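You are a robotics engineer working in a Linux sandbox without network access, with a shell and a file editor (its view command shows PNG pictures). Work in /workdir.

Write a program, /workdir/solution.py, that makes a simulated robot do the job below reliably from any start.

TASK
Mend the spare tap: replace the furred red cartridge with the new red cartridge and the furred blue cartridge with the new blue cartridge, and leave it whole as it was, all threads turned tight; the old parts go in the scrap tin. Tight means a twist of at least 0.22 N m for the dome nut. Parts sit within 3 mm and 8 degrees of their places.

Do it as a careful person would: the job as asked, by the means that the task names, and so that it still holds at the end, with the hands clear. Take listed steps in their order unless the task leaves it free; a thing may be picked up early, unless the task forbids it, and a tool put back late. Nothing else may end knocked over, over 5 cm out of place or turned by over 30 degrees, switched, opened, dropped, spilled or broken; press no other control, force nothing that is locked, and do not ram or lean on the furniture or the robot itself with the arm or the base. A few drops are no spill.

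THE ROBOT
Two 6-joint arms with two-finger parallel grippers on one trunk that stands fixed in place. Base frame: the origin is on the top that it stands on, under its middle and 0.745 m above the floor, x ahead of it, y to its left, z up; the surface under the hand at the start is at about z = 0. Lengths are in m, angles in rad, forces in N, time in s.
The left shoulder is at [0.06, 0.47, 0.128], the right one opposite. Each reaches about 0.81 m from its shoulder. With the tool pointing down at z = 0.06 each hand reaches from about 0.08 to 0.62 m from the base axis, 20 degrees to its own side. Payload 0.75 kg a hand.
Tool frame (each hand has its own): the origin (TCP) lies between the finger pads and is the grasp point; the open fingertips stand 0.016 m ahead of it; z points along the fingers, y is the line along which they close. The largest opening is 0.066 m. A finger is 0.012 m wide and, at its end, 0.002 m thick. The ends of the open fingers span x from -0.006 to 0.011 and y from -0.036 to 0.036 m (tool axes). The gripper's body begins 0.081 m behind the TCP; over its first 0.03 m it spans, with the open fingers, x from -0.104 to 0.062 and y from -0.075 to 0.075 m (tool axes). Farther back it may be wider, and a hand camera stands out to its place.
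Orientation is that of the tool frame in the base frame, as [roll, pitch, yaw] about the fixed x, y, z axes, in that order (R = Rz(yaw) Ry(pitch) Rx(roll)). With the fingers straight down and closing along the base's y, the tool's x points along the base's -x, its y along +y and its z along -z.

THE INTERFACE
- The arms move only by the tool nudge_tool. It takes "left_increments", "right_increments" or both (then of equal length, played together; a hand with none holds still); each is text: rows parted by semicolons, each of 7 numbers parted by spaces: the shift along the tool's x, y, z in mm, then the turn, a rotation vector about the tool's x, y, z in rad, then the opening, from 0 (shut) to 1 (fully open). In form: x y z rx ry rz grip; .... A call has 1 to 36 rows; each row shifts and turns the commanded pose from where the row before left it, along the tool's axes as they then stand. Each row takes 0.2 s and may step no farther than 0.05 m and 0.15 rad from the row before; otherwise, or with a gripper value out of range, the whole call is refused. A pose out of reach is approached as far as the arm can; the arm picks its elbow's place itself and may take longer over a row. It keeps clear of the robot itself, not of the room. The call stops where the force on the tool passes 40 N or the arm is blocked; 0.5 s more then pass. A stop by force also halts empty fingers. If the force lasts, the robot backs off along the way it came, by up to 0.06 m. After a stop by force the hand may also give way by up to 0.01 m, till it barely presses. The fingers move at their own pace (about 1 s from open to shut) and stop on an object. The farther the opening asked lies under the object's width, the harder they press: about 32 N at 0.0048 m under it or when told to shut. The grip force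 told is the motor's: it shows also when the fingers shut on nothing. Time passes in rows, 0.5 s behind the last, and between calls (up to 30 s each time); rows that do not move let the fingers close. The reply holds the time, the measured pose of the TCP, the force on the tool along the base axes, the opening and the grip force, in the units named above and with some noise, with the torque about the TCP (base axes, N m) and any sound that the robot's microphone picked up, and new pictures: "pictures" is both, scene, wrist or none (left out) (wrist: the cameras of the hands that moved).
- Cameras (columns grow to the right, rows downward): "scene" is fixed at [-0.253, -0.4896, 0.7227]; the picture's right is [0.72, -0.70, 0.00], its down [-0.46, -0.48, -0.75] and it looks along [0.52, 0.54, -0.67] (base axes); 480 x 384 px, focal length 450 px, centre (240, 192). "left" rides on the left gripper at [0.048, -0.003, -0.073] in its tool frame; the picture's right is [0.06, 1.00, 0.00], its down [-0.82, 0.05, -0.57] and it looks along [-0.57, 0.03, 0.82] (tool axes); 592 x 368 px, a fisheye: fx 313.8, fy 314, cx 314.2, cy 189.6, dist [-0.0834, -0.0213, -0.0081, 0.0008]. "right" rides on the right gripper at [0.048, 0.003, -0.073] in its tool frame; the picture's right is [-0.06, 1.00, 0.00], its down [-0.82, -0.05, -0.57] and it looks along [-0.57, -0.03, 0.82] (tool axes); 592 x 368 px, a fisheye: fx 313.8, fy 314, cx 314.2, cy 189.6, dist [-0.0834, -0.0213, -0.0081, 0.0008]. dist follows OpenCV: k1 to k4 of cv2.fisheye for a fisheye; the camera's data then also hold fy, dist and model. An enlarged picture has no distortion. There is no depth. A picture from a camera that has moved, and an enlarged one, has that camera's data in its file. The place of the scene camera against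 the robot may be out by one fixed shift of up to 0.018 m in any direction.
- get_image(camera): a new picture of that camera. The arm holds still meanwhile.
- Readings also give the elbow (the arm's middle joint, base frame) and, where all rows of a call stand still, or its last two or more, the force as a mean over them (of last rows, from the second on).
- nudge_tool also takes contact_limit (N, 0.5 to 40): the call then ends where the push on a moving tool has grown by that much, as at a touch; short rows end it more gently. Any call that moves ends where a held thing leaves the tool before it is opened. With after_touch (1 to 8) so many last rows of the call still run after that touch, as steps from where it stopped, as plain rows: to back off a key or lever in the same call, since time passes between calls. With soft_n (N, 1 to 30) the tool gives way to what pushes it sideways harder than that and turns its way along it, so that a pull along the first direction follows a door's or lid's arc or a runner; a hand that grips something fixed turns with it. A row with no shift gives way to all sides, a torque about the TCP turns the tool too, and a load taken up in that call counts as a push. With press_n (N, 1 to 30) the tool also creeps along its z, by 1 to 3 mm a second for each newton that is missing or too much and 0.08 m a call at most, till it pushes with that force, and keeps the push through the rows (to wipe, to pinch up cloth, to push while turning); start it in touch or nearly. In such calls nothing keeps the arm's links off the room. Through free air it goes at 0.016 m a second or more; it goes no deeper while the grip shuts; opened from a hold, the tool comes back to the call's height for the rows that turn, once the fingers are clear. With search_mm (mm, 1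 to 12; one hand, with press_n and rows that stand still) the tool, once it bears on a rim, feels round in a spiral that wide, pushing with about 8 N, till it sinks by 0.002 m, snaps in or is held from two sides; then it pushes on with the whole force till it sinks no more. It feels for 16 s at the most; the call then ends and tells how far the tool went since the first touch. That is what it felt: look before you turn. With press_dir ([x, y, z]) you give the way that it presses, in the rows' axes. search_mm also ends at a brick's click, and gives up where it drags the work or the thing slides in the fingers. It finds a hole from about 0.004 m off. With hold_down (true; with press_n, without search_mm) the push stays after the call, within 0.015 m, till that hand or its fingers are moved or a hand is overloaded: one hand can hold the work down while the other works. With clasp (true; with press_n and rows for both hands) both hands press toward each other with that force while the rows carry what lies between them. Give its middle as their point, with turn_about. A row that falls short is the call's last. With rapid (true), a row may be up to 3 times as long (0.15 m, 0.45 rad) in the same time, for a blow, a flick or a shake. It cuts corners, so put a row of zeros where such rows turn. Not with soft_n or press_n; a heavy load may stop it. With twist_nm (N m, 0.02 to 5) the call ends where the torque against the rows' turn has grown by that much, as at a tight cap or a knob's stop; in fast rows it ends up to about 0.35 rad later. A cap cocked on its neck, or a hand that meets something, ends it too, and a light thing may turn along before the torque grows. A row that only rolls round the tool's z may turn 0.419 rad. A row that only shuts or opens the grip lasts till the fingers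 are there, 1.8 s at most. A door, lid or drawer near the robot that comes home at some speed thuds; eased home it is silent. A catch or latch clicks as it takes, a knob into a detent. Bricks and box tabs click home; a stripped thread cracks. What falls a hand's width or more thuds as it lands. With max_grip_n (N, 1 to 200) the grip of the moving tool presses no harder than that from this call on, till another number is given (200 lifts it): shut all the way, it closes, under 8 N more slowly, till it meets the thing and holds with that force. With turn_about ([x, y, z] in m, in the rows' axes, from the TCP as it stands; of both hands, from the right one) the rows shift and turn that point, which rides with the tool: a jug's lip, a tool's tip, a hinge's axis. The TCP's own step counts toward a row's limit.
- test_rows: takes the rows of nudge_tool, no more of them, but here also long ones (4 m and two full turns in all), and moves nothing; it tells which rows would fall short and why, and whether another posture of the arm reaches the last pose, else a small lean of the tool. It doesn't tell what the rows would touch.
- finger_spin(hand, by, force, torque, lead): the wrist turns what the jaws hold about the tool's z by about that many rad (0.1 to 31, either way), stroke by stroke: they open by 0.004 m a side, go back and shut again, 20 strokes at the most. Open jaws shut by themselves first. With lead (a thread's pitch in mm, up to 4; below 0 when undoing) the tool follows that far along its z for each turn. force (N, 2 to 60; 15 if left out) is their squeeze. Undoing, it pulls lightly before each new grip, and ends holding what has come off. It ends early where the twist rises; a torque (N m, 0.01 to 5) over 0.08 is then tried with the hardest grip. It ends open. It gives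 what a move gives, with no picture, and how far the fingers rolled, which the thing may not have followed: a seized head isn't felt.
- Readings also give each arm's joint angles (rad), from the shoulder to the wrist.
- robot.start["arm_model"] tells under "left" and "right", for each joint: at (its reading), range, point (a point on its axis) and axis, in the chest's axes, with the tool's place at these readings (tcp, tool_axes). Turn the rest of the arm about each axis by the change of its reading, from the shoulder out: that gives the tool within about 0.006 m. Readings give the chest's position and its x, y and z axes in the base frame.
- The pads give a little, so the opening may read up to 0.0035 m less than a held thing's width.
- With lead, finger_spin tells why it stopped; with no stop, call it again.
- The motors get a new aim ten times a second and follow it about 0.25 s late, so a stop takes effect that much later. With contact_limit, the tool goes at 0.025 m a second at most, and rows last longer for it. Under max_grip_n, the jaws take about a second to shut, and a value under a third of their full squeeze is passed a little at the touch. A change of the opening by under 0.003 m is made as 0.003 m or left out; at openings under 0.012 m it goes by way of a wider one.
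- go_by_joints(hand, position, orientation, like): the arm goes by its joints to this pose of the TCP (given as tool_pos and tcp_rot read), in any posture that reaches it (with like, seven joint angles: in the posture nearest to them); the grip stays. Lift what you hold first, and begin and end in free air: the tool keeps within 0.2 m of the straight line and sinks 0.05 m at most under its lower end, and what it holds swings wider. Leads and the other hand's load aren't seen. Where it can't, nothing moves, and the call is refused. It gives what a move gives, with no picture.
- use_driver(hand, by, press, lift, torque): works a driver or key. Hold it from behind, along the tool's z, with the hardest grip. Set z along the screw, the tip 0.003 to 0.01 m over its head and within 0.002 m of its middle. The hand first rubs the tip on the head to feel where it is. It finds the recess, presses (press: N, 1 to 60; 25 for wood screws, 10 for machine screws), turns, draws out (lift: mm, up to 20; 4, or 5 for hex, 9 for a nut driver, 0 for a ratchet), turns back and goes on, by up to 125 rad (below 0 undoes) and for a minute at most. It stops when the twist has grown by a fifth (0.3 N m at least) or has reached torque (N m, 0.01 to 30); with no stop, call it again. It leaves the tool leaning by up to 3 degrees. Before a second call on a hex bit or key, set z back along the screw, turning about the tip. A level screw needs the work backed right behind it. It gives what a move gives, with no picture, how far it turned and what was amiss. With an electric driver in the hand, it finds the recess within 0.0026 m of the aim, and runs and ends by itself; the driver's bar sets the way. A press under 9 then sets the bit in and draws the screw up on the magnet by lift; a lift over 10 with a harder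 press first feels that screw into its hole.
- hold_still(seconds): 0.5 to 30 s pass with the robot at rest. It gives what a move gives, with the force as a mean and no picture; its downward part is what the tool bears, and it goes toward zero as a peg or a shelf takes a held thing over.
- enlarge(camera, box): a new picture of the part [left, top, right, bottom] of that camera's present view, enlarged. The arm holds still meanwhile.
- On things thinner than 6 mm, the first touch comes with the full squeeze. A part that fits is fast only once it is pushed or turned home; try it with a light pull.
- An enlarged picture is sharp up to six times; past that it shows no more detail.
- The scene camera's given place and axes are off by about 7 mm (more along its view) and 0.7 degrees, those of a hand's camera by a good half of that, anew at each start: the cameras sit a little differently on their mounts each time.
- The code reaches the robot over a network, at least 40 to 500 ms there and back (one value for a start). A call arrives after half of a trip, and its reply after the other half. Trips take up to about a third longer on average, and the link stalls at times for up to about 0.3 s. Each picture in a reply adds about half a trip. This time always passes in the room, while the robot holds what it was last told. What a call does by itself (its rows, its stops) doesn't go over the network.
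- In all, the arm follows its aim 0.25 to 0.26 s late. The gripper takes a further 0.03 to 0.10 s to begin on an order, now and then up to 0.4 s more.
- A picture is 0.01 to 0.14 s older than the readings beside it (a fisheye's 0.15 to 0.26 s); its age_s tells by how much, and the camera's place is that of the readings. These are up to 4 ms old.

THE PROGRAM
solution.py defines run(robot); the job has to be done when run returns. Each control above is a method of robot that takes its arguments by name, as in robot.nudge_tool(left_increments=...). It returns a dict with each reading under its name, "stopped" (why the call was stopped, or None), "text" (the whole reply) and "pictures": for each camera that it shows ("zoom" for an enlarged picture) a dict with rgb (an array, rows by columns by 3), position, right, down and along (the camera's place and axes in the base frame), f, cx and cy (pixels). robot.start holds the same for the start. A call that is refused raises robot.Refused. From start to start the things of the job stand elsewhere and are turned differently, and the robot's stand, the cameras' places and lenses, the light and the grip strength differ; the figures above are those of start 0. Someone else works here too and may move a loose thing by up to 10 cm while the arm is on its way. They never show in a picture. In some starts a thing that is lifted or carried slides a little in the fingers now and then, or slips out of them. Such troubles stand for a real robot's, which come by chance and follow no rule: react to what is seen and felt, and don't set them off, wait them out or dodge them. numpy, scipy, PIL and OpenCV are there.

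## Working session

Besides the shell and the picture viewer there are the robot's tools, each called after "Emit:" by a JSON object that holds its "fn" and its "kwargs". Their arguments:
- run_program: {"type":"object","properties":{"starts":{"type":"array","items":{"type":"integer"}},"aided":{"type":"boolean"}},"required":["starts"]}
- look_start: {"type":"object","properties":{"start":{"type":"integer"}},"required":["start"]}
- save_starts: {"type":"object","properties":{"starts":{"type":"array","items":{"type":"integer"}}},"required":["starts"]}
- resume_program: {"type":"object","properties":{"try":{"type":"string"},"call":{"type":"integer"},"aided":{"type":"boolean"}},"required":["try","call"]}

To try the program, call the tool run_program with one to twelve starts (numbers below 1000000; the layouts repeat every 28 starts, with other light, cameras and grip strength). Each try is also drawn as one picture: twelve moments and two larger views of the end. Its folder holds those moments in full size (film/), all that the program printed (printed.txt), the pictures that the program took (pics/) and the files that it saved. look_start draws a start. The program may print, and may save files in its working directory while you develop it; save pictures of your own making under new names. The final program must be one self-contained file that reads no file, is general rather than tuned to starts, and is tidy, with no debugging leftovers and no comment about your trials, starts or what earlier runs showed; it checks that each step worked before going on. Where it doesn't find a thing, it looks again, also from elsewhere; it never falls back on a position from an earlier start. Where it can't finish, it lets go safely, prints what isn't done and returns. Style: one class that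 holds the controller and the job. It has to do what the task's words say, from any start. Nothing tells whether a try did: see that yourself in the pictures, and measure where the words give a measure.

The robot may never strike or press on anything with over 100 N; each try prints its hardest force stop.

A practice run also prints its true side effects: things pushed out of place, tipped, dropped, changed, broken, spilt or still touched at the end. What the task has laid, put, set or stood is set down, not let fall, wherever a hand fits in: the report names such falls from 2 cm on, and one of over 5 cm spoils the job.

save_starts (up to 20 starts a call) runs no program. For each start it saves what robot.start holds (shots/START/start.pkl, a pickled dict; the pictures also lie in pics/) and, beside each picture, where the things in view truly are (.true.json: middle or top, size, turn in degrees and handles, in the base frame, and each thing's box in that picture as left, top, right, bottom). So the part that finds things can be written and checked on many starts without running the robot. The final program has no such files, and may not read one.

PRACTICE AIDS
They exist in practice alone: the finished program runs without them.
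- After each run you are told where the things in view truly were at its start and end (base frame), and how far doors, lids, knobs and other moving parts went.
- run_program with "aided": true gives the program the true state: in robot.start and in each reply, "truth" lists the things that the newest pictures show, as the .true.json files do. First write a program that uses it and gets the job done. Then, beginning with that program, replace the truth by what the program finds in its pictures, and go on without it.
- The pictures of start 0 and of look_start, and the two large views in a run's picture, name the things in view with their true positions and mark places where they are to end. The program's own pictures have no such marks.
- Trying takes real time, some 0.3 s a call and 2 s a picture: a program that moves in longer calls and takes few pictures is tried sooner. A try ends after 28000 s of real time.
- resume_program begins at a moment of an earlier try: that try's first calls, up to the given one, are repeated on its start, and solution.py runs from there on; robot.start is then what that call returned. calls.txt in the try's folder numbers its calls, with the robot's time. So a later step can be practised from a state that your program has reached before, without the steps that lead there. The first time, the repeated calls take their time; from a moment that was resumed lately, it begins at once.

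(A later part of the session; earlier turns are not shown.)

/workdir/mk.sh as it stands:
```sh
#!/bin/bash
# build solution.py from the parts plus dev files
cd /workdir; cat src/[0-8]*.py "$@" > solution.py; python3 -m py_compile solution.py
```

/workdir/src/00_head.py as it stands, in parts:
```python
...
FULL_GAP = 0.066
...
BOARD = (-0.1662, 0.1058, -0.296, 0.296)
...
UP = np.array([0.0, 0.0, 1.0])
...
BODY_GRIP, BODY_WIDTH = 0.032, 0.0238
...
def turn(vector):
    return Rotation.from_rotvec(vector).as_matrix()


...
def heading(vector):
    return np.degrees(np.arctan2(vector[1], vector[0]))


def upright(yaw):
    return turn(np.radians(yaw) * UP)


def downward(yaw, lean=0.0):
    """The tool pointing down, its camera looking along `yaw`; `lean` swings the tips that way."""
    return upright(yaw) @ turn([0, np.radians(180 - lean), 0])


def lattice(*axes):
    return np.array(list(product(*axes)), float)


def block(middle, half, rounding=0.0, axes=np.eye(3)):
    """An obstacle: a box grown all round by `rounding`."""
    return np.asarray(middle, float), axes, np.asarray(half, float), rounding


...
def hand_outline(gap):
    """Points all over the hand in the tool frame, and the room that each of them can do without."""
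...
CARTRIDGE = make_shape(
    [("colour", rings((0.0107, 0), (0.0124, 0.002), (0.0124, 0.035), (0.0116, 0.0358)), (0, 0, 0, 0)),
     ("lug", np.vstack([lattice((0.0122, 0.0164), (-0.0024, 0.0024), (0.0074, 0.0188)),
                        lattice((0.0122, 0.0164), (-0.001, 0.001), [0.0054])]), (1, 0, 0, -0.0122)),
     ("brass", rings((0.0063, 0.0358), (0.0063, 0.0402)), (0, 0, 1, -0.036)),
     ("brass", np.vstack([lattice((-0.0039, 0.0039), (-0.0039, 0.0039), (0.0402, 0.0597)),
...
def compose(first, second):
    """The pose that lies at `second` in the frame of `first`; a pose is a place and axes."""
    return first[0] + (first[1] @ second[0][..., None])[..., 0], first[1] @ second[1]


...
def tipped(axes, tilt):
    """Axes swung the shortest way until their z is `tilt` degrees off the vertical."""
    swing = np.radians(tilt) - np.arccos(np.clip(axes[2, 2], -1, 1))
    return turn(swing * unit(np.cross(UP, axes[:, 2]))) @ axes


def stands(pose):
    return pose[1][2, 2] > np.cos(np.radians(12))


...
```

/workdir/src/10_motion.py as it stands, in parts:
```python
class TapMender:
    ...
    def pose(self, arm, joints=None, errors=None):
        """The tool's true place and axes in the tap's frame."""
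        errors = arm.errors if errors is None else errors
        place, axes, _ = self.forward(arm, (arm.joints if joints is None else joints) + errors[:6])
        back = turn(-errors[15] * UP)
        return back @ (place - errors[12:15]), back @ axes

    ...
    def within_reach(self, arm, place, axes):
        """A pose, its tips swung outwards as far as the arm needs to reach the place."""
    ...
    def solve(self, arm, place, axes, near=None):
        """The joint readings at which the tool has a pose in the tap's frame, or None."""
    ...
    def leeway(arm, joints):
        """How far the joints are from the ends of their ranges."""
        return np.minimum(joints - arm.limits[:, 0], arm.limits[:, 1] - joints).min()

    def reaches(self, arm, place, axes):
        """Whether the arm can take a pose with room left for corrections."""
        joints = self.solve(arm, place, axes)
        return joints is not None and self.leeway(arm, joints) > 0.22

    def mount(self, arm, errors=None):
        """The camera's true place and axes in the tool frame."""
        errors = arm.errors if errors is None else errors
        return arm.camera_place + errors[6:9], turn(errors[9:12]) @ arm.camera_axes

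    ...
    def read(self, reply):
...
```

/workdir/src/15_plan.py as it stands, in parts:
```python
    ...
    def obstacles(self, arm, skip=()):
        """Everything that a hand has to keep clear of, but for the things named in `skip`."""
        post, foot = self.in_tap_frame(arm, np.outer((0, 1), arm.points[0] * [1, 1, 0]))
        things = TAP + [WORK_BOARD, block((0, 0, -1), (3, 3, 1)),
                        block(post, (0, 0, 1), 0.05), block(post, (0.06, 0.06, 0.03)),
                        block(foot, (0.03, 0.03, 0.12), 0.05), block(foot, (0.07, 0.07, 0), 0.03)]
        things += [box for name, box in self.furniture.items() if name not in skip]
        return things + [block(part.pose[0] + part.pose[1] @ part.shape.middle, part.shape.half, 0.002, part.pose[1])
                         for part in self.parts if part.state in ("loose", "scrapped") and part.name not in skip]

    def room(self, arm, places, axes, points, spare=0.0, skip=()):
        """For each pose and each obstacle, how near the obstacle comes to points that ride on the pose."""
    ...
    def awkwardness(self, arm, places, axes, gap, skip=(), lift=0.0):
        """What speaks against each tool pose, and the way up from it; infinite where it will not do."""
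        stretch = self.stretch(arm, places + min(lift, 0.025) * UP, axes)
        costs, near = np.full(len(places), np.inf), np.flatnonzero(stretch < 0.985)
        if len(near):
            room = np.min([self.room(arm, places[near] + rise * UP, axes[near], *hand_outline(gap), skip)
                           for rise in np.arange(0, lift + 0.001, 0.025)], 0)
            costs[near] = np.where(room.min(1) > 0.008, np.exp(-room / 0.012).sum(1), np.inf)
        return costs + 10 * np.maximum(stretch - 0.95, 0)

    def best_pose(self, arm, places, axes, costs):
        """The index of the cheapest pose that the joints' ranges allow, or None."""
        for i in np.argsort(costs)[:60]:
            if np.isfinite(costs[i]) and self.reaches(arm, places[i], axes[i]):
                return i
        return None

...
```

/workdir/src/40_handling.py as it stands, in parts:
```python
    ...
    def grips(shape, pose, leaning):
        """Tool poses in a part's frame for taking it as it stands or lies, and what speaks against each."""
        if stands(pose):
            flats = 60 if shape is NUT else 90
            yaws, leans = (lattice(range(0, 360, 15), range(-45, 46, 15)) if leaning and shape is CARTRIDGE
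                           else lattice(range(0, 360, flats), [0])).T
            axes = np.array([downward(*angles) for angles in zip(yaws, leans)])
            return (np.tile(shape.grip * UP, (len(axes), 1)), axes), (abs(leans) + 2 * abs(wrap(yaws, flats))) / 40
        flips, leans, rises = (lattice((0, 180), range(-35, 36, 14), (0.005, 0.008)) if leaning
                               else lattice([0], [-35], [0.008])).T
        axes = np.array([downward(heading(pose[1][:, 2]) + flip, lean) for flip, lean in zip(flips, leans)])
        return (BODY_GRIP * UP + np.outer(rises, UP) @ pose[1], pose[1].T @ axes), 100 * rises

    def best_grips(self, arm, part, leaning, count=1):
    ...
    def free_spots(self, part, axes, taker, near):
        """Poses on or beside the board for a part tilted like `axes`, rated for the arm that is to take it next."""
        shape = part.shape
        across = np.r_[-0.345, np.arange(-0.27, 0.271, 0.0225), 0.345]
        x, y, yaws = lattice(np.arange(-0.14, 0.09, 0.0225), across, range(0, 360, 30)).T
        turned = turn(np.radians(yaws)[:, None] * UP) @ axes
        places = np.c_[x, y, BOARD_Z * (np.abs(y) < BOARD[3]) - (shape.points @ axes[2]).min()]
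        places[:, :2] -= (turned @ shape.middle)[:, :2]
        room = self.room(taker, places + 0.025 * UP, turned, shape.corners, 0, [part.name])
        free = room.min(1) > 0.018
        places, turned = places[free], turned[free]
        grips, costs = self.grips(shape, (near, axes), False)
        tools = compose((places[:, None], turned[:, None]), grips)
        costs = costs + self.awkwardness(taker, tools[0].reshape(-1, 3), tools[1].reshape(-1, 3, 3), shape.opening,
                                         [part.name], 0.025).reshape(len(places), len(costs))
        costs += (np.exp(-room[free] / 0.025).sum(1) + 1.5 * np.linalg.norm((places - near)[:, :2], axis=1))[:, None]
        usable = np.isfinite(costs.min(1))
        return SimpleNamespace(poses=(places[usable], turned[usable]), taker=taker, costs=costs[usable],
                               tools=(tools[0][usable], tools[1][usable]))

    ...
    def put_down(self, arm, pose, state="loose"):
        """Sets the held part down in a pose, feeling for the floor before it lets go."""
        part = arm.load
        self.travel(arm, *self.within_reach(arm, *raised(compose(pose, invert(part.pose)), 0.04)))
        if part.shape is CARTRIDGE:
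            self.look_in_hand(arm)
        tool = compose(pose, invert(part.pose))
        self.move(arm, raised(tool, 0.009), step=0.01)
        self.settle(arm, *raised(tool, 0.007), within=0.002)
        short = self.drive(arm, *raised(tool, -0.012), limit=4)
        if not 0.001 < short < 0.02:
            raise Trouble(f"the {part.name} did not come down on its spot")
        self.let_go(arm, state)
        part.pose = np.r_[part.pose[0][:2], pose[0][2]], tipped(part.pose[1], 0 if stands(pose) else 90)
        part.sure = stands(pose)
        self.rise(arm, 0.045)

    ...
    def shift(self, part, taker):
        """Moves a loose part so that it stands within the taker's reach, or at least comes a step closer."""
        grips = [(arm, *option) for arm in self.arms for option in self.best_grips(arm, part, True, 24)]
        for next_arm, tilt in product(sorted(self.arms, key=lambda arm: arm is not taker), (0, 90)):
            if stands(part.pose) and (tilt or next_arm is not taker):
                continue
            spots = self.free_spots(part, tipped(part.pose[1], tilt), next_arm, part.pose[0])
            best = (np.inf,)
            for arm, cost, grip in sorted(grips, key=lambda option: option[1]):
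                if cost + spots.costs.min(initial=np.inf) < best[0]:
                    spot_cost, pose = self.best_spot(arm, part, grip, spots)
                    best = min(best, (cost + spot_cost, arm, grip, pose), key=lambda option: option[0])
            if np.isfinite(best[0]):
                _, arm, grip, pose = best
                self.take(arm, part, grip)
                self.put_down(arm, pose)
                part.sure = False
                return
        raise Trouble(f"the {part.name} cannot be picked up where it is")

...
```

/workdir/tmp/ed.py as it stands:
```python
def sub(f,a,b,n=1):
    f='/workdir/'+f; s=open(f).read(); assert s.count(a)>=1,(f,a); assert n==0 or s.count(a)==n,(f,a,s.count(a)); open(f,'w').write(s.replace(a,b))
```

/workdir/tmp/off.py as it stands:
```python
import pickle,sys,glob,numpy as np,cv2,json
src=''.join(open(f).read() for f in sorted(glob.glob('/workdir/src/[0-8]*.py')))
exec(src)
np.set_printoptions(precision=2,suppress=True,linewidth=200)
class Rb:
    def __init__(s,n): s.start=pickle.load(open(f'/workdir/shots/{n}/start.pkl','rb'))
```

```bash
cd /workdir && python3 - <<'E'
exec(open('/workdir/tmp/ed.py').read())
f='src/10_motion.py'
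s=open(f).read(); i=s.index("    def reaches("); j=s.index("    def mount("); open(f,'w').write(s[:i]+s[j:])
f='src/15_plan.py'
sub(f,'''block(post, (0, 0, 1), 0.05), block(post, (0.06, 0.06, 0.03)),''','''block(post, (0, 0, 1), 0.045), block(post, (0.06, 0.06, 0.04)),''')
sub(f,'''np.flatnonzero(stretch < 0.985)''','''np.flatnonzero((stretch < 0.985) & (axes[:, 2, 2] < -0.47))''')
sub(f,'''    def best_pose(self''','''    def reaches(self, arm, place, axes):
        """Whether the arm can come down to a pose and has room left there for corrections."""
        joints = self.solve(arm, place, axes)
        if joints is None or self.leeway(arm, joints) < 0.22:
            return False
        above, leaned = self.within_reach(arm, np.r_[place[:2], 0.2], axes)
        return self.room(arm, above[None], leaned[None], *hand_outline(FULL_GAP)).min() > 0.012

    def best_pose(self''')
f='src/40_handling.py'
sub(f,'''        flips, leans, rises = (lattice((0, 180), range(-35, 36, 14), (0.005, 0.008)) if leaning
                               else lattice([0], [-35], [0.008])).T
        axes = np.array([downward(heading(pose[1][:, 2]) + flip, lean) for flip, lean in zip(flips, leans)])
        return (BODY_GRIP * UP + np.outer(rises, UP) @ pose[1], pose[1].T @ axes), 100 * rises
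''','''        ways = ((0, 180), range(-35, 36, 14), (0, -15, 15), (0.005, 0.008, 0.011), BODY_GRIP - np.array([0, 0.01, 0.02]))
        flips, leans, banks, rises, heights = (lattice(*ways) if leaning else lattice([0], [-35], [0], [0.008],
                                                                                      [BODY_GRIP])).T
        frames = pose[1].T @ np.array([upright(heading(pose[1][:, 2]) + flip) @ turn([np.radians(bank), 0, 0])
                                       for flip, bank in zip(flips, banks)])
        grips = compose((np.outer(heights, UP), frames),
                        (np.outer(rises, UP), np.array([downward(0, lean) for lean in leans])))
        return grips, 100 * rises + abs(banks) / 30 + 30 * (BODY_GRIP - heights)
''')
sub(f,"True, 24)]","True, 30)]")
E
export OMP_NUM_THREADS=1; (python3 tmp/dry.py "range(0,28,2)" 0 0 > tmp/a.txt 2>&1 & python3 tmp/dry.py "range(1,28,2)" 0 0 > tmp/b.txt 2>&1; wait); cat tmp/a.txt tmp/b.txt | cut -c1-200
```

```text
0 0 ok [ 0.26 -0.05] takes 9 15s []
2 0 ok [0.26 0.  ] takes 9 15s []
4 0 ok [0.36 0.  ] takes 10 14s []
6 0 ok [ 0.36 -0.05] takes 10 14s []
8 0 ok [ 0.36 -0.05] takes 8 9s []
10 0 ok [0.26 0.  ] takes 10 17s []
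12 0 ok [0.31 0.  ] takes 8 9s []
14 0 ok [0.26 0.  ] takes 8 13s []
16 0 ok [0.36 0.  ] takes 8 8s []
18 0 ok [0.31 0.  ] takes 8 9s []
20 0 ok [ 0.26 -0.05] takes 10 16s []
22 0 ok [0.36 0.  ] takes 8 9s []
24 0 ok [ 0.26 -0.05] takes 10 17s []
26 0 ok [ 0.36 -0.05] takes 9 11s []
1 0 ok [ 0.36 -0.05] takes 8 8s []
3 0 ok [0.31 0.  ] takes 8 9s []
5 0 ok [ 0.36 -0.05] takes 8 10s []
7 0 ok [0.36 0.  ] takes 9 11s []
9 0 ok [0.31 0.  ] takes 10 14s []
11 0 ok [0.31 0.  ] takes 8 9s []
13 0 ok [0.26 0.  ] takes 9 14s []
15 0 ok [ 0.31 -0.05] takes 10 17s []
17 0 ok [0.26 0.  ] takes 8 12s []
19 0 ok [ 0.36 -0.05] takes 10 17s []
21 0 ok [ 0.26 -0.05] takes 8 11s []
23 0 ok [0.31 0.  ] takes 10 19s []
25 0 ok [0.31 0.  ] takes 8 9s []
27 0 ok [0.31 0.  ] takes 8 8s []
```

```bash
cd /workdir && export OMP_NUM_THREADS=1; (for n in 0 2 13; do python3 tmp/dry.py "[$n]" 0 0 2>&1 | cut -c1-110; done > tmp/a.txt & (python3 tmp/dry.py "[6]" 0 0; python3 tmp/dry.py "[9]" 0 0) | grep -E "blue" | cut -c1-110 > tmp/b.txt; wait); cat tmp/a.txt tmp/b.txt; (python3 tmp/dry.py "range(0,28,2)" 1 0 > tmp/a.txt 2>&1 & python3 tmp/dry.py "range(1,28,2)" 1 0 > tmp/b.txt 2>&1; wait); cat tmp/a.txt tmp/b.txt | grep -v "s \[\]" | cut -c1-200
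```

```text
new red cartridge [-128 -222    9] yaw=152 z=[ 0  0 57]
new blue cartridge [115   3  11] yaw=90 z=[52  0 25]
take right new red cartridge [-128 -222   68] yaw=-118 z=[  0   0 -57]
put right new red cartridge [-138  134    9] yaw=152 z=[ 0  0 57]
put left hot tap head [ 18 345   0] yaw=-90 z=[ 0  0 57]
put left hot dome nut [-140  345    0] yaw=180 z=[ 0  0 57]
put left furred red cartridge [  0 243  13] yaw=-90 z=[ 0  0 57]
take left new red cartridge [-138  134   68] yaw=-118 z=[  0   0 -57]
take left hot dome nut [-140  345   19] yaw=120 z=[  0   0 -57]
take left hot tap head [ 17 345  20] yaw=90 z=[  0   0 -57]
take right new blue cartridge [144   3  34] yaw=-0 z=[ -7   0 -57]
put right new blue cartridge [  87 -247    9] yaw=-150 z=[ 0  0 57]
put right cold tap head [  85 -345    0] yaw=90 z=[ 0  0 57]
put right cold dome nut [-140 -202    9] yaw=-30 z=[ 0  0 57]
put right furred blue cartridge [-139  137    9] yaw=-120 z=[ 0  0 57]
take left furred blue cartridge [-139  137   68] yaw=-120 z=[  0   0 -57]
put left furred blue cartridge [-35 213  13] yaw=-135 z=[ 0  0 57]
take right new blue cartridge [  87 -247   68] yaw=120 z=[  0   0 -57]
take right cold dome nut [-140 -203   28] yaw=30 z=[  0   0 -57]
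take right cold tap head [  85 -345   20] yaw=-90 z=[  0   0 -57]
0 0 ok [ 0.26 -0.05] takes 9 14s []
new red cartridge [ -89 -196    9] yaw=-83 z=[ 0  0 57]
new blue cartridge [ 124 -255   14] yaw=-91 z=[57 -1  0]
take right new red cartridge [ -89 -196   68] yaw=-83 z=[ -2  15 -55]
put right new red cartridge [-139  137    9] yaw=-113 z=[ 0  0 57]
put left hot tap head [ 40 345   0] yaw=-90 z=[ 0  0 57]
put left hot dome nut [-140  270    9] yaw=-90 z=[ 0  0 57]
put left furred red cartridge [ 35 243  13] yaw=-90 z=[ 0  0 57]
take left new red cartridge [-139  137   68] yaw=-113 z=[  0   0 -57]
take left hot dome nut [-140  270   28] yaw=150 z=[  0   0 -57]
take left hot tap head [ 40 345  20] yaw=90 z=[  0   0 -57]
take right new blue cartridge [ 156 -256   19] yaw=179 z=[-33   1 -47]
put right new blue cartridge [  83 -345    0] yaw=-1 z=[ 0  0 57]
put right cold tap head [-140 -202    9] yaw=-150 z=[ 0  0 57]
put right cold dome nut [  17 -248    9] yaw=90 z=[ 0  0 57]
put right furred blue cartridge [-141  -92    9] yaw=60 z=[ 0  0 57]
take left furred blue cartridge [-141  -92   68] yaw=60 z=[  0   0 -57]
put left furred blue cartridge [-35 243  13] yaw=180 z=[ 0  0 57]
take right new blue cartridge [  83 -345   59] yaw=-91 z=[  0   0 -57]
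take right cold dome nut [  17 -248   28] yaw=90 z=[  0   0 -57]
take right cold tap head [-140 -203   29] yaw=30 z=[  0   0 -57]
2 0 ok [0.26 0.  ] takes 9 15s []
new red cartridge [ -82 -190    9] yaw=-73 z=[ 0  0 57]
new blue cartridge [   4 -178    9] yaw=134 z=[ 0  0 57]
take right new red cartridge [ -82 -190   68] yaw=-163 z=[ 14   4 -55]
put right new red cartridge [-142  135    9] yaw=-13 z=[ 0  0 57]
put left hot tap head [ 63 345   0] yaw=-90 z=[ 0  0 57]
put left hot dome nut [-140  270    9] yaw=-90 z=[ 0  0 57]
put left furred red cartridge [  0 243  13] yaw=-90 z=[ 0  0 57]
take left new red cartridge [-142  135   68] yaw=-103 z=[  0   0 -57]
take left hot dome nut [-140  270   28] yaw=-30 z=[  0   0 -57]
take left hot tap head [ 62 345  20] yaw=90 z=[  0   0 -57]
take right new blue cartridge [   4 -178   68] yaw=134 z=[-10  11 -55]
put right new blue cartridge [  -5 -249    9] yaw=104 z=[ 0  0 57]
put right cold tap head [  85 -345    0] yaw=90 z=[ 0  0 57]
put right cold dome nut [-140 -225    9] yaw=-0 z=[ 0  0 57]
put right furred blue cartridge [-141  -92    9] yaw=60 z=[ 0  0 57]
take left furred blue cartridge [-141  -92   68] yaw=60 z=[  0   0 -57]
put left furred blue cartridge [-35 213  13] yaw=-135 z=[ 0  0 57]
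take right new blue cartridge [  -5 -249   68] yaw=104 z=[  0   0 -57]
take right cold dome nut [-140 -225   28] yaw=-0 z=[  0   0 -57]
take right cold tap head [  85 -345   20] yaw=-90 z=[  0   0 -57]
13 0 ok [0.26 0.  ] takes 9 14s []
new blue cartridge [90 94  9] yaw=-41 z=[ 0  0 57]
take left new blue cartridge [90 94 68] yaw=-131 z=[-10 -11 -55]
put left new blue cartridge [-141  111    9] yaw=49 z=[ 0  0 57]
put right furred blue cartridge [  63 -227    9] yaw=90 z=[ 0  0 57]
take right furred blue cartridge [  62 -227   68] yaw=-90 z=[  0  29 -50]
put right furred blue cartridge [-140  200    9] yaw=90 z=[ 0  0 57]
take left furred blue cartridge [-140  200   68] yaw=-90 z=[  0   0 -57]
put left furred blue cartridge [-35 243  13] yaw=180 z=[ 0  0 57]
take right new blue cartridge [-141  111   68] yaw=-41 z=[  0   0 -57]
new blue cartridge [ 147 -173   11] yaw=77 z=[ 56 -13   0]
take right new blue cartridge [ 159 -176   22] yaw=167 z=[ 20  -5 -53]
put right new blue cartridge [  90 -239   21] yaw=-13 z=[-13 -56   0]
take right new blue cartridge [  83 -271   26] yaw=77 z=[  7  32 -47]
put right new blue cartridge [  87 -247    9] yaw=-163 z=[ 0  0 57]
put right furred blue cartridge [-140  -88    9] yaw=-90 z=[ 0  0 57]
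take left furred blue cartridge [-140  -88   68] yaw=90 z=[  0   0 -57]
put left furred blue cartridge [-35 243  13] yaw=180 z=[ 0  0 57]
take right new blue cartridge [  87 -247   68] yaw=107 z=[  0   0 -57]
```

```bash
cd /workdir && python3 - <<'E'
exec(open('/workdir/tmp/ed.py').read())
f='src/40_handling.py'
sub(f,'''        part.pose = np.r_[part.pose[0][:2], pose[0][2]], tipped(part.pose[1], 0 if stands(pose) else 90)
''','''        part.pose = part.pose[0], tipped(part.pose[1], 0 if stands(pose) else 90)
        if part.shape is CARTRIDGE:
            part.pose[0][2] = pose[0][2]
''')
sub(f,'''        costs += (np.exp(-room[free] / 0.025).sum(1) + 1.5 * np.linalg.norm((places - near)[:, :2], axis=1))[:, None]
''','''        costs += (np.exp(-room[free] / 0.025).sum(1) + 1.5 * np.linalg.norm((places - near)[:, :2], axis=1)
                  + 0.3 * (np.abs(places[:, 1]) > BOARD[3]))[:, None]
''')
E
export OMP_NUM_THREADS=1; (python3 tmp/dry.py "range(0,28,2)" 2 0 > tmp/a.txt 2>&1 & python3 tmp/dry.py "range(1,28,2)" 2 0 > tmp/b.txt 2>&1; wait); cat tmp/a.txt tmp/b.txt | grep -v "s \[\]" | cut -c1-200; ./mk.sh dev/dbg.py
```

```text
Stopped because the right arm has no clear way to [-0.03 -0.34  0.24]. Not done: fetching the new red cartridge, taking off the hot tap head, taking off the hot dome nut, taking off the furred red car
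The right hand could not be cleared away: the right arm has no clear way to [-0.03 -0.34  0.24].
2 2 FAILED [0.26 0.  ] takes 1 7s ['bring: the right arm has no clear way to [-0.03 -0.34  0.24]', 'bring: the right arm has no clear way to [-0.03 -0.34  0.24]', 'bring: the right arm has no clear wa
```

Emit:
{"fn": "run_program", "kwargs": {"starts": [28,30,37,38,43,33,35,34], "aided": true}}

```text
start 28: the program ran to its end; ended at 293 s after 162 calls; force stops 0; side effects: none; picture: runs/028_start28/film.png
truly, at the start (base frame, m): new red cartridge middle [0.13, -0.271, 0.04], turned -118.0 degrees; new blue cartridge middle [0.403, -0.045, 0.025], turned -142.0 degrees; dome nut middle [0.26, 0.04, 0.086], turned -90.0 degrees; hot tap head middle [0.26, 0.04, 0.123], turned -90.0 degrees; dome nut middle [0.26, -0.14, 0.086], turned -90.0 degrees; cold tap head middle [0.26, -0.14, 0.123], turned -90.0 degrees; scrap top [0.26, 0.178, 0.013], turned -90.0 degrees; spare tap middle [0.219, -0.05, 0.079], turned -90.0 degrees; scrap tin middle [0.26, 0.178, 0.021], turned -90.0 degrees; spare tap leaflet middle [0.512, 0.008, 0.133], turned -90.0 degrees; green work board middle [0.23, -0.05, 0.005], turned -90.0 degrees
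truly, at the end (base frame, m): new red cartridge middle [0.121, 0.084, 0.04], turned -119.0 degrees; new blue cartridge middle [0.403, -0.045, 0.025], turned -142.0 degrees; dome nut middle [0.26, 0.04, 0.086], turned -90.0 degrees; hot tap head middle [0.119, 0.218, 0.025], turned -90.0 degrees; dome nut middle [0.26, -0.14, 0.086], turned -90.0 degrees; cold tap head middle [0.26, -0.14, 0.123], turned -90.0 degrees; furred red cartridge middle [0.258, 0.04, 0.094], turned -90.0 degrees; scrap top [0.26, 0.178, 0.013], turned -90.0 degrees; scrap tin middle [0.26, 0.178, 0.021], turned -90.0 degrees; spare tap middle [0.219, -0.05, 0.079], turned -90.0 degrees; green work board middle [0.23, -0.05, 0.005], turned -90.0 degrees; spare tap leaflet middle [0.512, 0.008, 0.133], turned -90.0 degrees
trouble at 143 5 taking off the hot tap head the hot tap head cannot be picked up where it is
trouble at 147 5 taking off the hot tap head the hot tap head cannot be picked up where it is
trouble at 150 5 taking off the hot tap head the hot tap head cannot be picked up where it is
trouble at 153 5 taking off the hot tap head the hot tap head cannot be picked up where it is
trouble at 156 5 taking off the hot tap head the hot tap head cannot be picked up where it is
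Stopped because the hot tap head cannot be picked up where it is. Not done: taking off the hot tap head, taking off the hot dome nut, taking off the furred red cartridge, scrapping the furred red cartridge, fitting the new red cartridge, fitting the hot dome nut, fitting the hot tap head, fetching the new blue cartridge, taking off the cold tap head, taking off the cold dome nut, taking off the furred blue cartridge, scrapping the furred blue cartridge, fitting the new blue cartridge, fitting the cold dome nut, fitting the cold tap head.

start 30: the program ran to its end; ended at 339 s after 167 calls; force stops 0; side effects: none; picture: runs/028_start30/film.png
truly, at the start (base frame, m): new red cartridge middle [0.171, -0.198, 0.04], turned 7.0 degrees; new blue cartridge middle [0.414, -0.258, 0.014], turned -91.0 degrees; dome nut middle [0.26, 0.09, 0.086], turned -90.0 degrees; hot tap head middle [0.26, 0.09, 0.123], turned -90.0 degrees; dome nut middle [0.26, -0.09, 0.086], turned -90.0 degrees; cold tap head middle [0.26, -0.09, 0.123], turned -90.0 degrees; scrap top [0.26, 0.228, 0.013], turned -90.0 degrees; spare tap middle [0.219, 0.0, 0.079], turned -90.0 degrees; scrap tin middle [0.26, 0.228, 0.021], turned -90.0 degrees; green work board middle [0.23, 0.0, 0.005], turned -90.0 degrees; spare tap leaflet middle [0.529, 0.111, 0.133], turned -95.0 degrees
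truly, at the end (base frame, m): new red cartridge middle [0.121, 0.136, 0.04], turned 65.0 degrees; new blue cartridge middle [0.414, -0.258, 0.014], turned -91.0 degrees; dome nut middle [0.26, 0.09, 0.086], turned -90.0 degrees; hot tap head middle [0.119, 0.269, 0.025], turned -90.0 degrees; dome nut middle [0.26, -0.09, 0.086], turned -90.0 degrees; cold tap head middle [0.26, -0.09, 0.123], turned -90.0 degrees; furred red cartridge middle [0.258, 0.09, 0.094], turned -90.0 degrees; scrap top [0.26, 0.228, 0.013], turned -90.0 degrees; scrap tin middle [0.26, 0.228, 0.021], turned -90.0 degrees; spare tap middle [0.218, 0.0, 0.079], turned -90.0 degrees; spare tap leaflet middle [0.529, 0.111, 0.133], turned -95.0 degrees; green work board middle [0.23, 0.0, 0.005], turned -90.0 degrees
trouble at 148 5 taking off the hot tap head the hot tap head cannot be picked up where it is
trouble at 152 5 taking off the hot tap head the hot tap head cannot be picked up where it is
trouble at 155 5 taking off the hot tap head the hot tap head cannot be picked up where it is
trouble at 158 5 taking off the hot tap head the hot tap head cannot be picked up where it is
trouble at 161 5 taking off the hot tap head the hot tap head cannot be picked up where it is
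Stopped because the hot tap head cannot be picked up where it is. Not done: taking off the hot tap head, taking off the hot dome nut, taking off the furred red cartridge, scrapping the furred red cartridge, fitting the new red cartridge, fitting the hot dome nut, fitting the hot tap head, fetching the new blue cartridge, taking off the cold tap head, taking off the cold dome nut, taking off the furred blue cartridge, scrapping the furred blue cartridge, fitting the new blue cartridge, fitting the cold dome nut, fitting the cold tap head.

start 37: the program ran to its end; ended at 532 s after 265 calls; force stops 0; side effects: none; picture: runs/028_start37/film.png
truly, at the start (base frame, m): new red cartridge middle [0.213, -0.202, 0.04], turned -11.0 degrees; new blue cartridge middle [0.488, -0.178, 0.011], turned 77.0 degrees; dome nut middle [0.31, 0.09, 0.086], turned -90.0 degrees; hot tap head middle [0.31, 0.09, 0.123], turned -90.0 degrees; dome nut middle [0.31, -0.09, 0.086], turned -90.0 degrees; cold tap head middle [0.31, -0.09, 0.123], turned -90.0 degrees; scrap top [0.31, 0.228, 0.013], turned -90.0 degrees; spare tap middle [0.269, 0.0, 0.079], turned -90.0 degrees; green work board middle [0.28, 0.0, 0.005], turned -90.0 degrees; scrap tin middle [0.31, 0.228, 0.021], turned -90.0 degrees; spare tap leaflet middle [0.582, 0.048, 0.133], turned -92.0 degrees
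truly, at the end (base frame, m): new red cartridge middle [0.171, 0.136, 0.04], turned 83.0 degrees; new blue cartridge middle [0.488, -0.178, 0.011], turned 77.0 degrees; dome nut middle [0.397, 0.346, 0.018], turned -148.0 degrees; hot tap head middle [0.17, 0.269, 0.025], turned -91.0 degrees; dome nut middle [0.31, -0.09, 0.086], turned -90.0 degrees; cold tap head middle [0.31, -0.09, 0.123], turned -90.0 degrees; furred red cartridge middle [0.308, 0.09, 0.094], turned -90.0 degrees; scrap top [0.31, 0.228, 0.013], turned -90.0 degrees; scrap tin middle [0.31, 0.228, 0.021], turned -90.0 degrees; spare tap middle [0.268, 0.0, 0.079], turned -90.0 degrees; green work board middle [0.28, 0.0, 0.005], turned -90.0 degrees; spare tap leaflet middle [0.582, 0.048, 0.133], turned -92.0 degrees
trouble at 246 6 taking off the hot dome nut the hot dome nut cannot be picked up where it is
trouble at 250 6 taking off the hot dome nut the hot dome nut cannot be picked up where it is
trouble at 253 6 taking off the hot dome nut the hot dome nut cannot be picked up where it is
trouble at 256 6 taking off the hot dome nut the hot dome nut cannot be picked up where it is
trouble at 259 6 taking off the hot dome nut the hot dome nut cannot be picked up where it is
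Stopped because the hot dome nut cannot be picked up where it is. Not done: taking off the hot dome nut, taking off the furred red cartridge, scrapping the furred red cartridge, fitting the new red cartridge, fitting the hot dome nut, fitting the hot tap head, fetching the new blue cartridge, taking off the cold tap head, taking off the cold dome nut, taking off the furred blue cartridge, scrapping the furred blue cartridge, fitting the new blue cartridge, fitting the cold dome nut, fitting the cold tap head.

start 38: the program ran to its end; ended at 303 s after 170 calls; force stops 0; side effects: none; picture: runs/028_start38/film.png
truly, at the start (base frame, m): new red cartridge middle [0.184, -0.241, 0.04], turned -19.0 degrees; new blue cartridge middle [0.412, 0.04, 0.011], turned 103.0 degrees; dome nut middle [0.26, 0.09, 0.086], turned -90.0 degrees; hot tap head middle [0.26, 0.09, 0.123], turned -90.0 degrees; dome nut middle [0.26, -0.09, 0.086], turned -90.0 degrees; cold tap head middle [0.26, -0.09, 0.123], turned -90.0 degrees; scrap top [0.26, 0.228, 0.013], turned -90.0 degrees; spare tap middle [0.219, 0.0, 0.079], turned -90.0 degrees; scrap tin middle [0.26, 0.228, 0.021], turned -90.0 degrees; green work board middle [0.23, 0.0, 0.005], turned -90.0 degrees; spare tap leaflet middle [0.543, 0.022, 0.133], turned -92.0 degrees
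truly, at the end (base frame, m): new red cartridge middle [0.119, 0.135, 0.04], turned 11.0 degrees; new blue cartridge middle [0.412, 0.04, 0.011], turned 103.0 degrees; dome nut middle [0.26, 0.09, 0.086], turned -90.0 degrees; hot tap head middle [0.322, 0.344, 0.016], turned -180.0 degrees; dome nut middle [0.26, -0.09, 0.086], turned -90.0 degrees; cold tap head middle [0.26, -0.09, 0.123], turned -90.0 degrees; furred red cartridge middle [0.258, 0.09, 0.094], turned -90.0 degrees; scrap top [0.26, 0.228, 0.013], turned -90.0 degrees; scrap tin middle [0.26, 0.228, 0.021], turned -90.0 degrees; spare tap middle [0.219, 0.0, 0.079], turned -90.0 degrees; green work board middle [0.23, 0.0, 0.005], turned -90.0 degrees
trouble at 149 5 taking off the hot tap head the hot tap head cannot be picked up where it is
trouble at 153 5 taking off the hot tap head the hot tap head cannot be picked up where it is
trouble at 157 5 taking off the hot tap head the hot tap head cannot be picked up where it is
trouble at 161 5 taking off the hot tap head the hot tap head cannot be picked up where it is
trouble at 164 5 taking off the hot tap head the hot tap head cannot be picked up where it is
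Stopped because the hot tap head cannot be picked up where it is. Not done: taking off the hot tap head, taking off the hot dome nut, taking off the furred red cartridge, scrapping the furred red cartridge, fitting the new red cartridge, fitting the hot dome nut, fitting the hot tap head, fetching the new blue cartridge, taking off the cold tap head, taking off the cold dome nut, taking off the furred blue cartridge, scrapping the furred blue cartridge, fitting the new blue cartridge, fitting the cold dome nut, fitting the cold tap head.

start 43: the program ran to its end; ended at 342 s after 179 calls; force stops 0; side effects: none; picture: runs/028_start43/film.png
truly, at the start (base frame, m): new red cartridge middle [0.163, -0.277, 0.04], turned 40.0 degrees; new blue cartridge middle [0.452, -0.219, 0.011], turned 93.0 degrees; dome nut middle [0.31, 0.04, 0.086], turned -90.0 degrees; hot tap head middle [0.31, 0.04, 0.123], turned -90.0 degrees; dome nut middle [0.31, -0.14, 0.086], turned -90.0 degrees; cold tap head middle [0.31, -0.14, 0.123], turned -90.0 degrees; scrap top [0.31, 0.178, 0.013], turned -90.0 degrees; spare tap middle [0.269, -0.05, 0.079], turned -90.0 degrees; scrap tin middle [0.31, 0.178, 0.021], turned -90.0 degrees; green work board middle [0.28, -0.05, 0.005], turned -90.0 degrees; spare tap leaflet middle [0.58, -0.068, 0.133], turned -91.0 degrees
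truly, at the end (base frame, m): new red cartridge middle [0.171, 0.064, 0.04], turned 38.0 degrees; new blue cartridge middle [0.452, -0.219, 0.011], turned 93.0 degrees; dome nut middle [0.31, 0.04, 0.086], turned -90.0 degrees; hot tap head middle [0.169, 0.216, 0.025], turned -90.0 degrees; dome nut middle [0.31, -0.14, 0.086], turned -90.0 degrees; cold tap head middle [0.31, -0.14, 0.123], turned -90.0 degrees; furred red cartridge middle [0.308, 0.04, 0.094], turned -90.0 degrees; scrap top [0.31, 0.178, 0.013], turned -90.0 degrees; scrap tin middle [0.31, 0.178, 0.021], turned -90.0 degrees; spare tap middle [0.269, -0.05, 0.079], turned -90.0 degrees; green work board middle [0.28, -0.05, 0.005], turned -90.0 degrees
trouble at 160 5 taking off the hot tap head the hot tap head cannot be picked up where it is
trouble at 164 5 taking off the hot tap head the hot tap head cannot be picked up where it is
trouble at 167 5 taking off the hot tap head the hot tap head cannot be picked up where it is
trouble at 170 5 taking off the hot tap head the hot tap head cannot be picked up where it is
trouble at 173 5 taking off the hot tap head the hot tap head cannot be picked up where it is
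Stopped because the hot tap head cannot be picked up where it is. Not done: taking off the hot tap head, taking off the hot dome nut, taking off the furred red cartridge, scrapping the furred red cartridge, fitting the new red cartridge, fitting the hot dome nut, fitting the hot tap head, fetching the new blue cartridge, taking off the cold tap head, taking off the cold dome nut, taking off the furred blue cartridge, scrapping the furred blue cartridge, fitting the new blue cartridge, fitting the cold dome nut, fitting the cold tap head.

start 33: the program ran to its end; ended at 318 s after 169 calls; force stops 0; side effects: none; picture: runs/028_start33/film.png
truly, at the start (base frame, m): new red cartridge middle [0.272, -0.22, 0.04], turned 152.0 degrees; new blue cartridge middle [0.464, -0.135, 0.04], turned 99.0 degrees; dome nut middle [0.36, 0.04, 0.086], turned -90.0 degrees; hot tap head middle [0.36, 0.04, 0.123], turned -90.0 degrees; dome nut middle [0.36, -0.14, 0.086], turned -90.0 degrees; cold tap head middle [0.36, -0.14, 0.123], turned -90.0 degrees; scrap top [0.36, 0.178, 0.013], turned -90.0 degrees; spare tap middle [0.319, -0.05, 0.079], turned -90.0 degrees; scrap tin middle [0.36, 0.178, 0.021], turned -90.0 degrees; green work board middle [0.33, -0.05, 0.005], turned -90.0 degrees; spare tap leaflet middle [0.632, -0.092, 0.133], turned -87.0 degrees
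truly, at the end (base frame, m): new red cartridge middle [0.219, 0.062, 0.04], turned -179.0 degrees; new blue cartridge middle [0.464, -0.135, 0.04], turned 99.0 degrees; dome nut middle [0.36, 0.04, 0.086], turned -90.0 degrees; hot tap head middle [0.218, 0.217, 0.025], turned -91.0 degrees; dome nut middle [0.36, -0.14, 0.086], turned -90.0 degrees; cold tap head middle [0.36, -0.14, 0.123], turned -90.0 degrees; furred red cartridge middle [0.357, 0.04, 0.094], turned -90.0 degrees; scrap top [0.36, 0.178, 0.013], turned -90.0 degrees; scrap tin middle [0.36, 0.178, 0.021], turned -90.0 degrees; spare tap middle [0.318, -0.05, 0.079], turned -90.0 degrees; green work board middle [0.33, -0.05, 0.005], turned -90.0 degrees; spare tap leaflet middle [0.632, -0.092, 0.133], turned -87.0 degrees
trouble at 149 5 taking off the hot tap head the hot tap head cannot be picked up where it is
trouble at 153 5 taking off the hot tap head the hot tap head cannot be picked up where it is
trouble at 157 5 taking off the hot tap head the hot tap head cannot be picked up where it is
trouble at 160 5 taking off the hot tap head the hot tap head cannot be picked up where it is
trouble at 163 5 taking off the hot tap head the hot tap head cannot be picked up where it is
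Stopped because the hot tap head cannot be picked up where it is. Not done: taking off the hot tap head, taking off the hot dome nut, taking off the furred red cartridge, scrapping the furred red cartridge, fitting the new red cartridge, fitting the hot dome nut, fitting the hot tap head, fetching the new blue cartridge, taking off the cold tap head, taking off the cold dome nut, taking off the furred blue cartridge, scrapping the furred blue cartridge, fitting the new blue cartridge, fitting the cold dome nut, fitting the cold tap head.

start 35: the program ran to its end; ended at 506 s after 239 calls; force stops 0; side effects: none; picture: runs/028_start35/film.png
truly, at the start (base frame, m): new red cartridge middle [0.255, -0.179, 0.04], turned -167.0 degrees; new blue cartridge middle [0.458, -0.057, 0.04], turned -128.0 degrees; dome nut middle [0.36, 0.09, 0.086], turned -90.0 degrees; hot tap head middle [0.36, 0.09, 0.123], turned -90.0 degrees; dome nut middle [0.36, -0.09, 0.086], turned -90.0 degrees; cold tap head middle [0.36, -0.09, 0.123], turned -90.0 degrees; scrap top [0.36, 0.228, 0.013], turned -90.0 degrees; spare tap middle [0.319, 0.0, 0.079], turned -90.0 degrees; green work board middle [0.33, 0.0, 0.005], turned -90.0 degrees; scrap tin middle [0.36, 0.228, 0.021], turned -90.0 degrees; spare tap leaflet middle [0.64, 0.009, 0.133], turned -86.0 degrees
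truly, at the end (base frame, m): new red cartridge middle [0.221, 0.115, 0.04], turned 74.0 degrees; new blue cartridge middle [0.458, -0.057, 0.04], turned -128.0 degrees; dome nut middle [0.447, 0.346, 0.018], turned -146.0 degrees; hot tap head middle [0.22, 0.267, 0.025], turned -90.0 degrees; dome nut middle [0.36, -0.09, 0.086], turned -90.0 degrees; cold tap head middle [0.36, -0.09, 0.123], turned -90.0 degrees; furred red cartridge middle [0.358, 0.09, 0.094], turned -90.0 degrees; scrap top [0.36, 0.228, 0.013], turned -90.0 degrees; scrap tin middle [0.36, 0.228, 0.021], turned -90.0 degrees; spare tap middle [0.319, 0.0, 0.079], turned -90.0 degrees; green work board middle [0.33, 0.0, 0.005], turned -90.0 degrees
trouble at 220 6 taking off the hot dome nut the hot dome nut cannot be picked up where it is
trouble at 224 6 taking off the hot dome nut the hot dome nut cannot be picked up where it is
trouble at 227 6 taking off the hot dome nut the hot dome nut cannot be picked up where it is
trouble at 230 6 taking off the hot dome nut the hot dome nut cannot be picked up where it is
trouble at 233 6 taking off the hot dome nut the hot dome nut cannot be picked up where it is
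Stopped because the hot dome nut cannot be picked up where it is. Not done: taking off the hot dome nut, taking off the furred red cartridge, scrapping the furred red cartridge, fitting the new red cartridge, fitting the hot dome nut, fitting the hot tap head, fetching the new blue cartridge, taking off the cold tap head, taking off the cold dome nut, taking off the furred blue cartridge, scrapping the furred blue cartridge, fitting the new blue cartridge, fitting the cold dome nut, fitting the cold tap head.

start 34: the program ran to its end; ended at 1245 s after 692 calls; force stops 1, the hardest at 40 N; side effects: none; picture: runs/028_start34/film.png
truly, at the start (base frame, m): new red cartridge middle [0.214, -0.247, 0.04], turned -90.0 degrees; new blue cartridge middle [0.452, 0.042, 0.04], turned 49.0 degrees; dome nut middle [0.36, 0.04, 0.086], turned -90.0 degrees; hot tap head middle [0.36, 0.04, 0.123], turned -90.0 degrees; dome nut middle [0.36, -0.14, 0.086], turned -90.0 degrees; cold tap head middle [0.36, -0.14, 0.123], turned -90.0 degrees; scrap top [0.36, 0.178, 0.013], turned -90.0 degrees; spare tap middle [0.319, -0.05, 0.079], turned -90.0 degrees; green work board middle [0.33, -0.05, 0.005], turned -90.0 degrees; scrap tin middle [0.36, 0.178, 0.021], turned -90.0 degrees; spare tap leaflet middle [0.626, -0.131, 0.133], turned -88.0 degrees
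truly, at the end (base frame, m): new red cartridge middle [0.36, 0.038, 0.094], turned -90.0 degrees; new blue cartridge middle [0.222, 0.058, 0.04], turned 137.0 degrees; dome nut middle [0.362, 0.039, 0.086], turned 58.0 degrees; hot tap head middle [0.362, 0.039, 0.123], turned -90.0 degrees; dome nut middle [0.221, -0.252, 0.027], turned 80.0 degrees; cold tap head middle [0.356, -0.321, 0.025], turned 180.0 degrees; furred red cartridge middle [0.361, 0.19, 0.044], turned 0.0 degrees; furred blue cartridge middle [0.359, -0.141, 0.094], turned -90.0 degrees; scrap top [0.361, 0.177, 0.013], turned -90.0 degrees; scrap tin middle [0.361, 0.177, 0.021], turned -90.0 degrees; spare tap middle [0.32, -0.051, 0.079], turned -90.0 degrees; green work board middle [0.331, -0.051, 0.005], turned -90.0 degrees; spare tap leaflet middle [0.626, -0.131, 0.133], turned -88.0 degrees
trouble at 344 10 fitting the hot dome nut the hot dome nut does not go over the cartridge
trouble at 670 14 taking off the cold dome nut the cold dome nut cannot be picked up where it is
trouble at 674 14 taking off the cold dome nut the cold dome nut cannot be picked up where it is
trouble at 678 14 taking off the cold dome nut the cold dome nut cannot be picked up where it is
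trouble at 681 14 taking off the cold dome nut the cold dome nut cannot be picked up where it is
trouble at 684 14 taking off the cold dome nut the cold dome nut cannot be picked up where it is
Stopped because the cold dome nut cannot be picked up where it is. Not done: taking off the cold dome nut, taking off the furred blue cartridge, scrapping the furred blue cartridge, fitting the new blue cartridge, fitting the cold dome nut, fitting the cold tap head.
```

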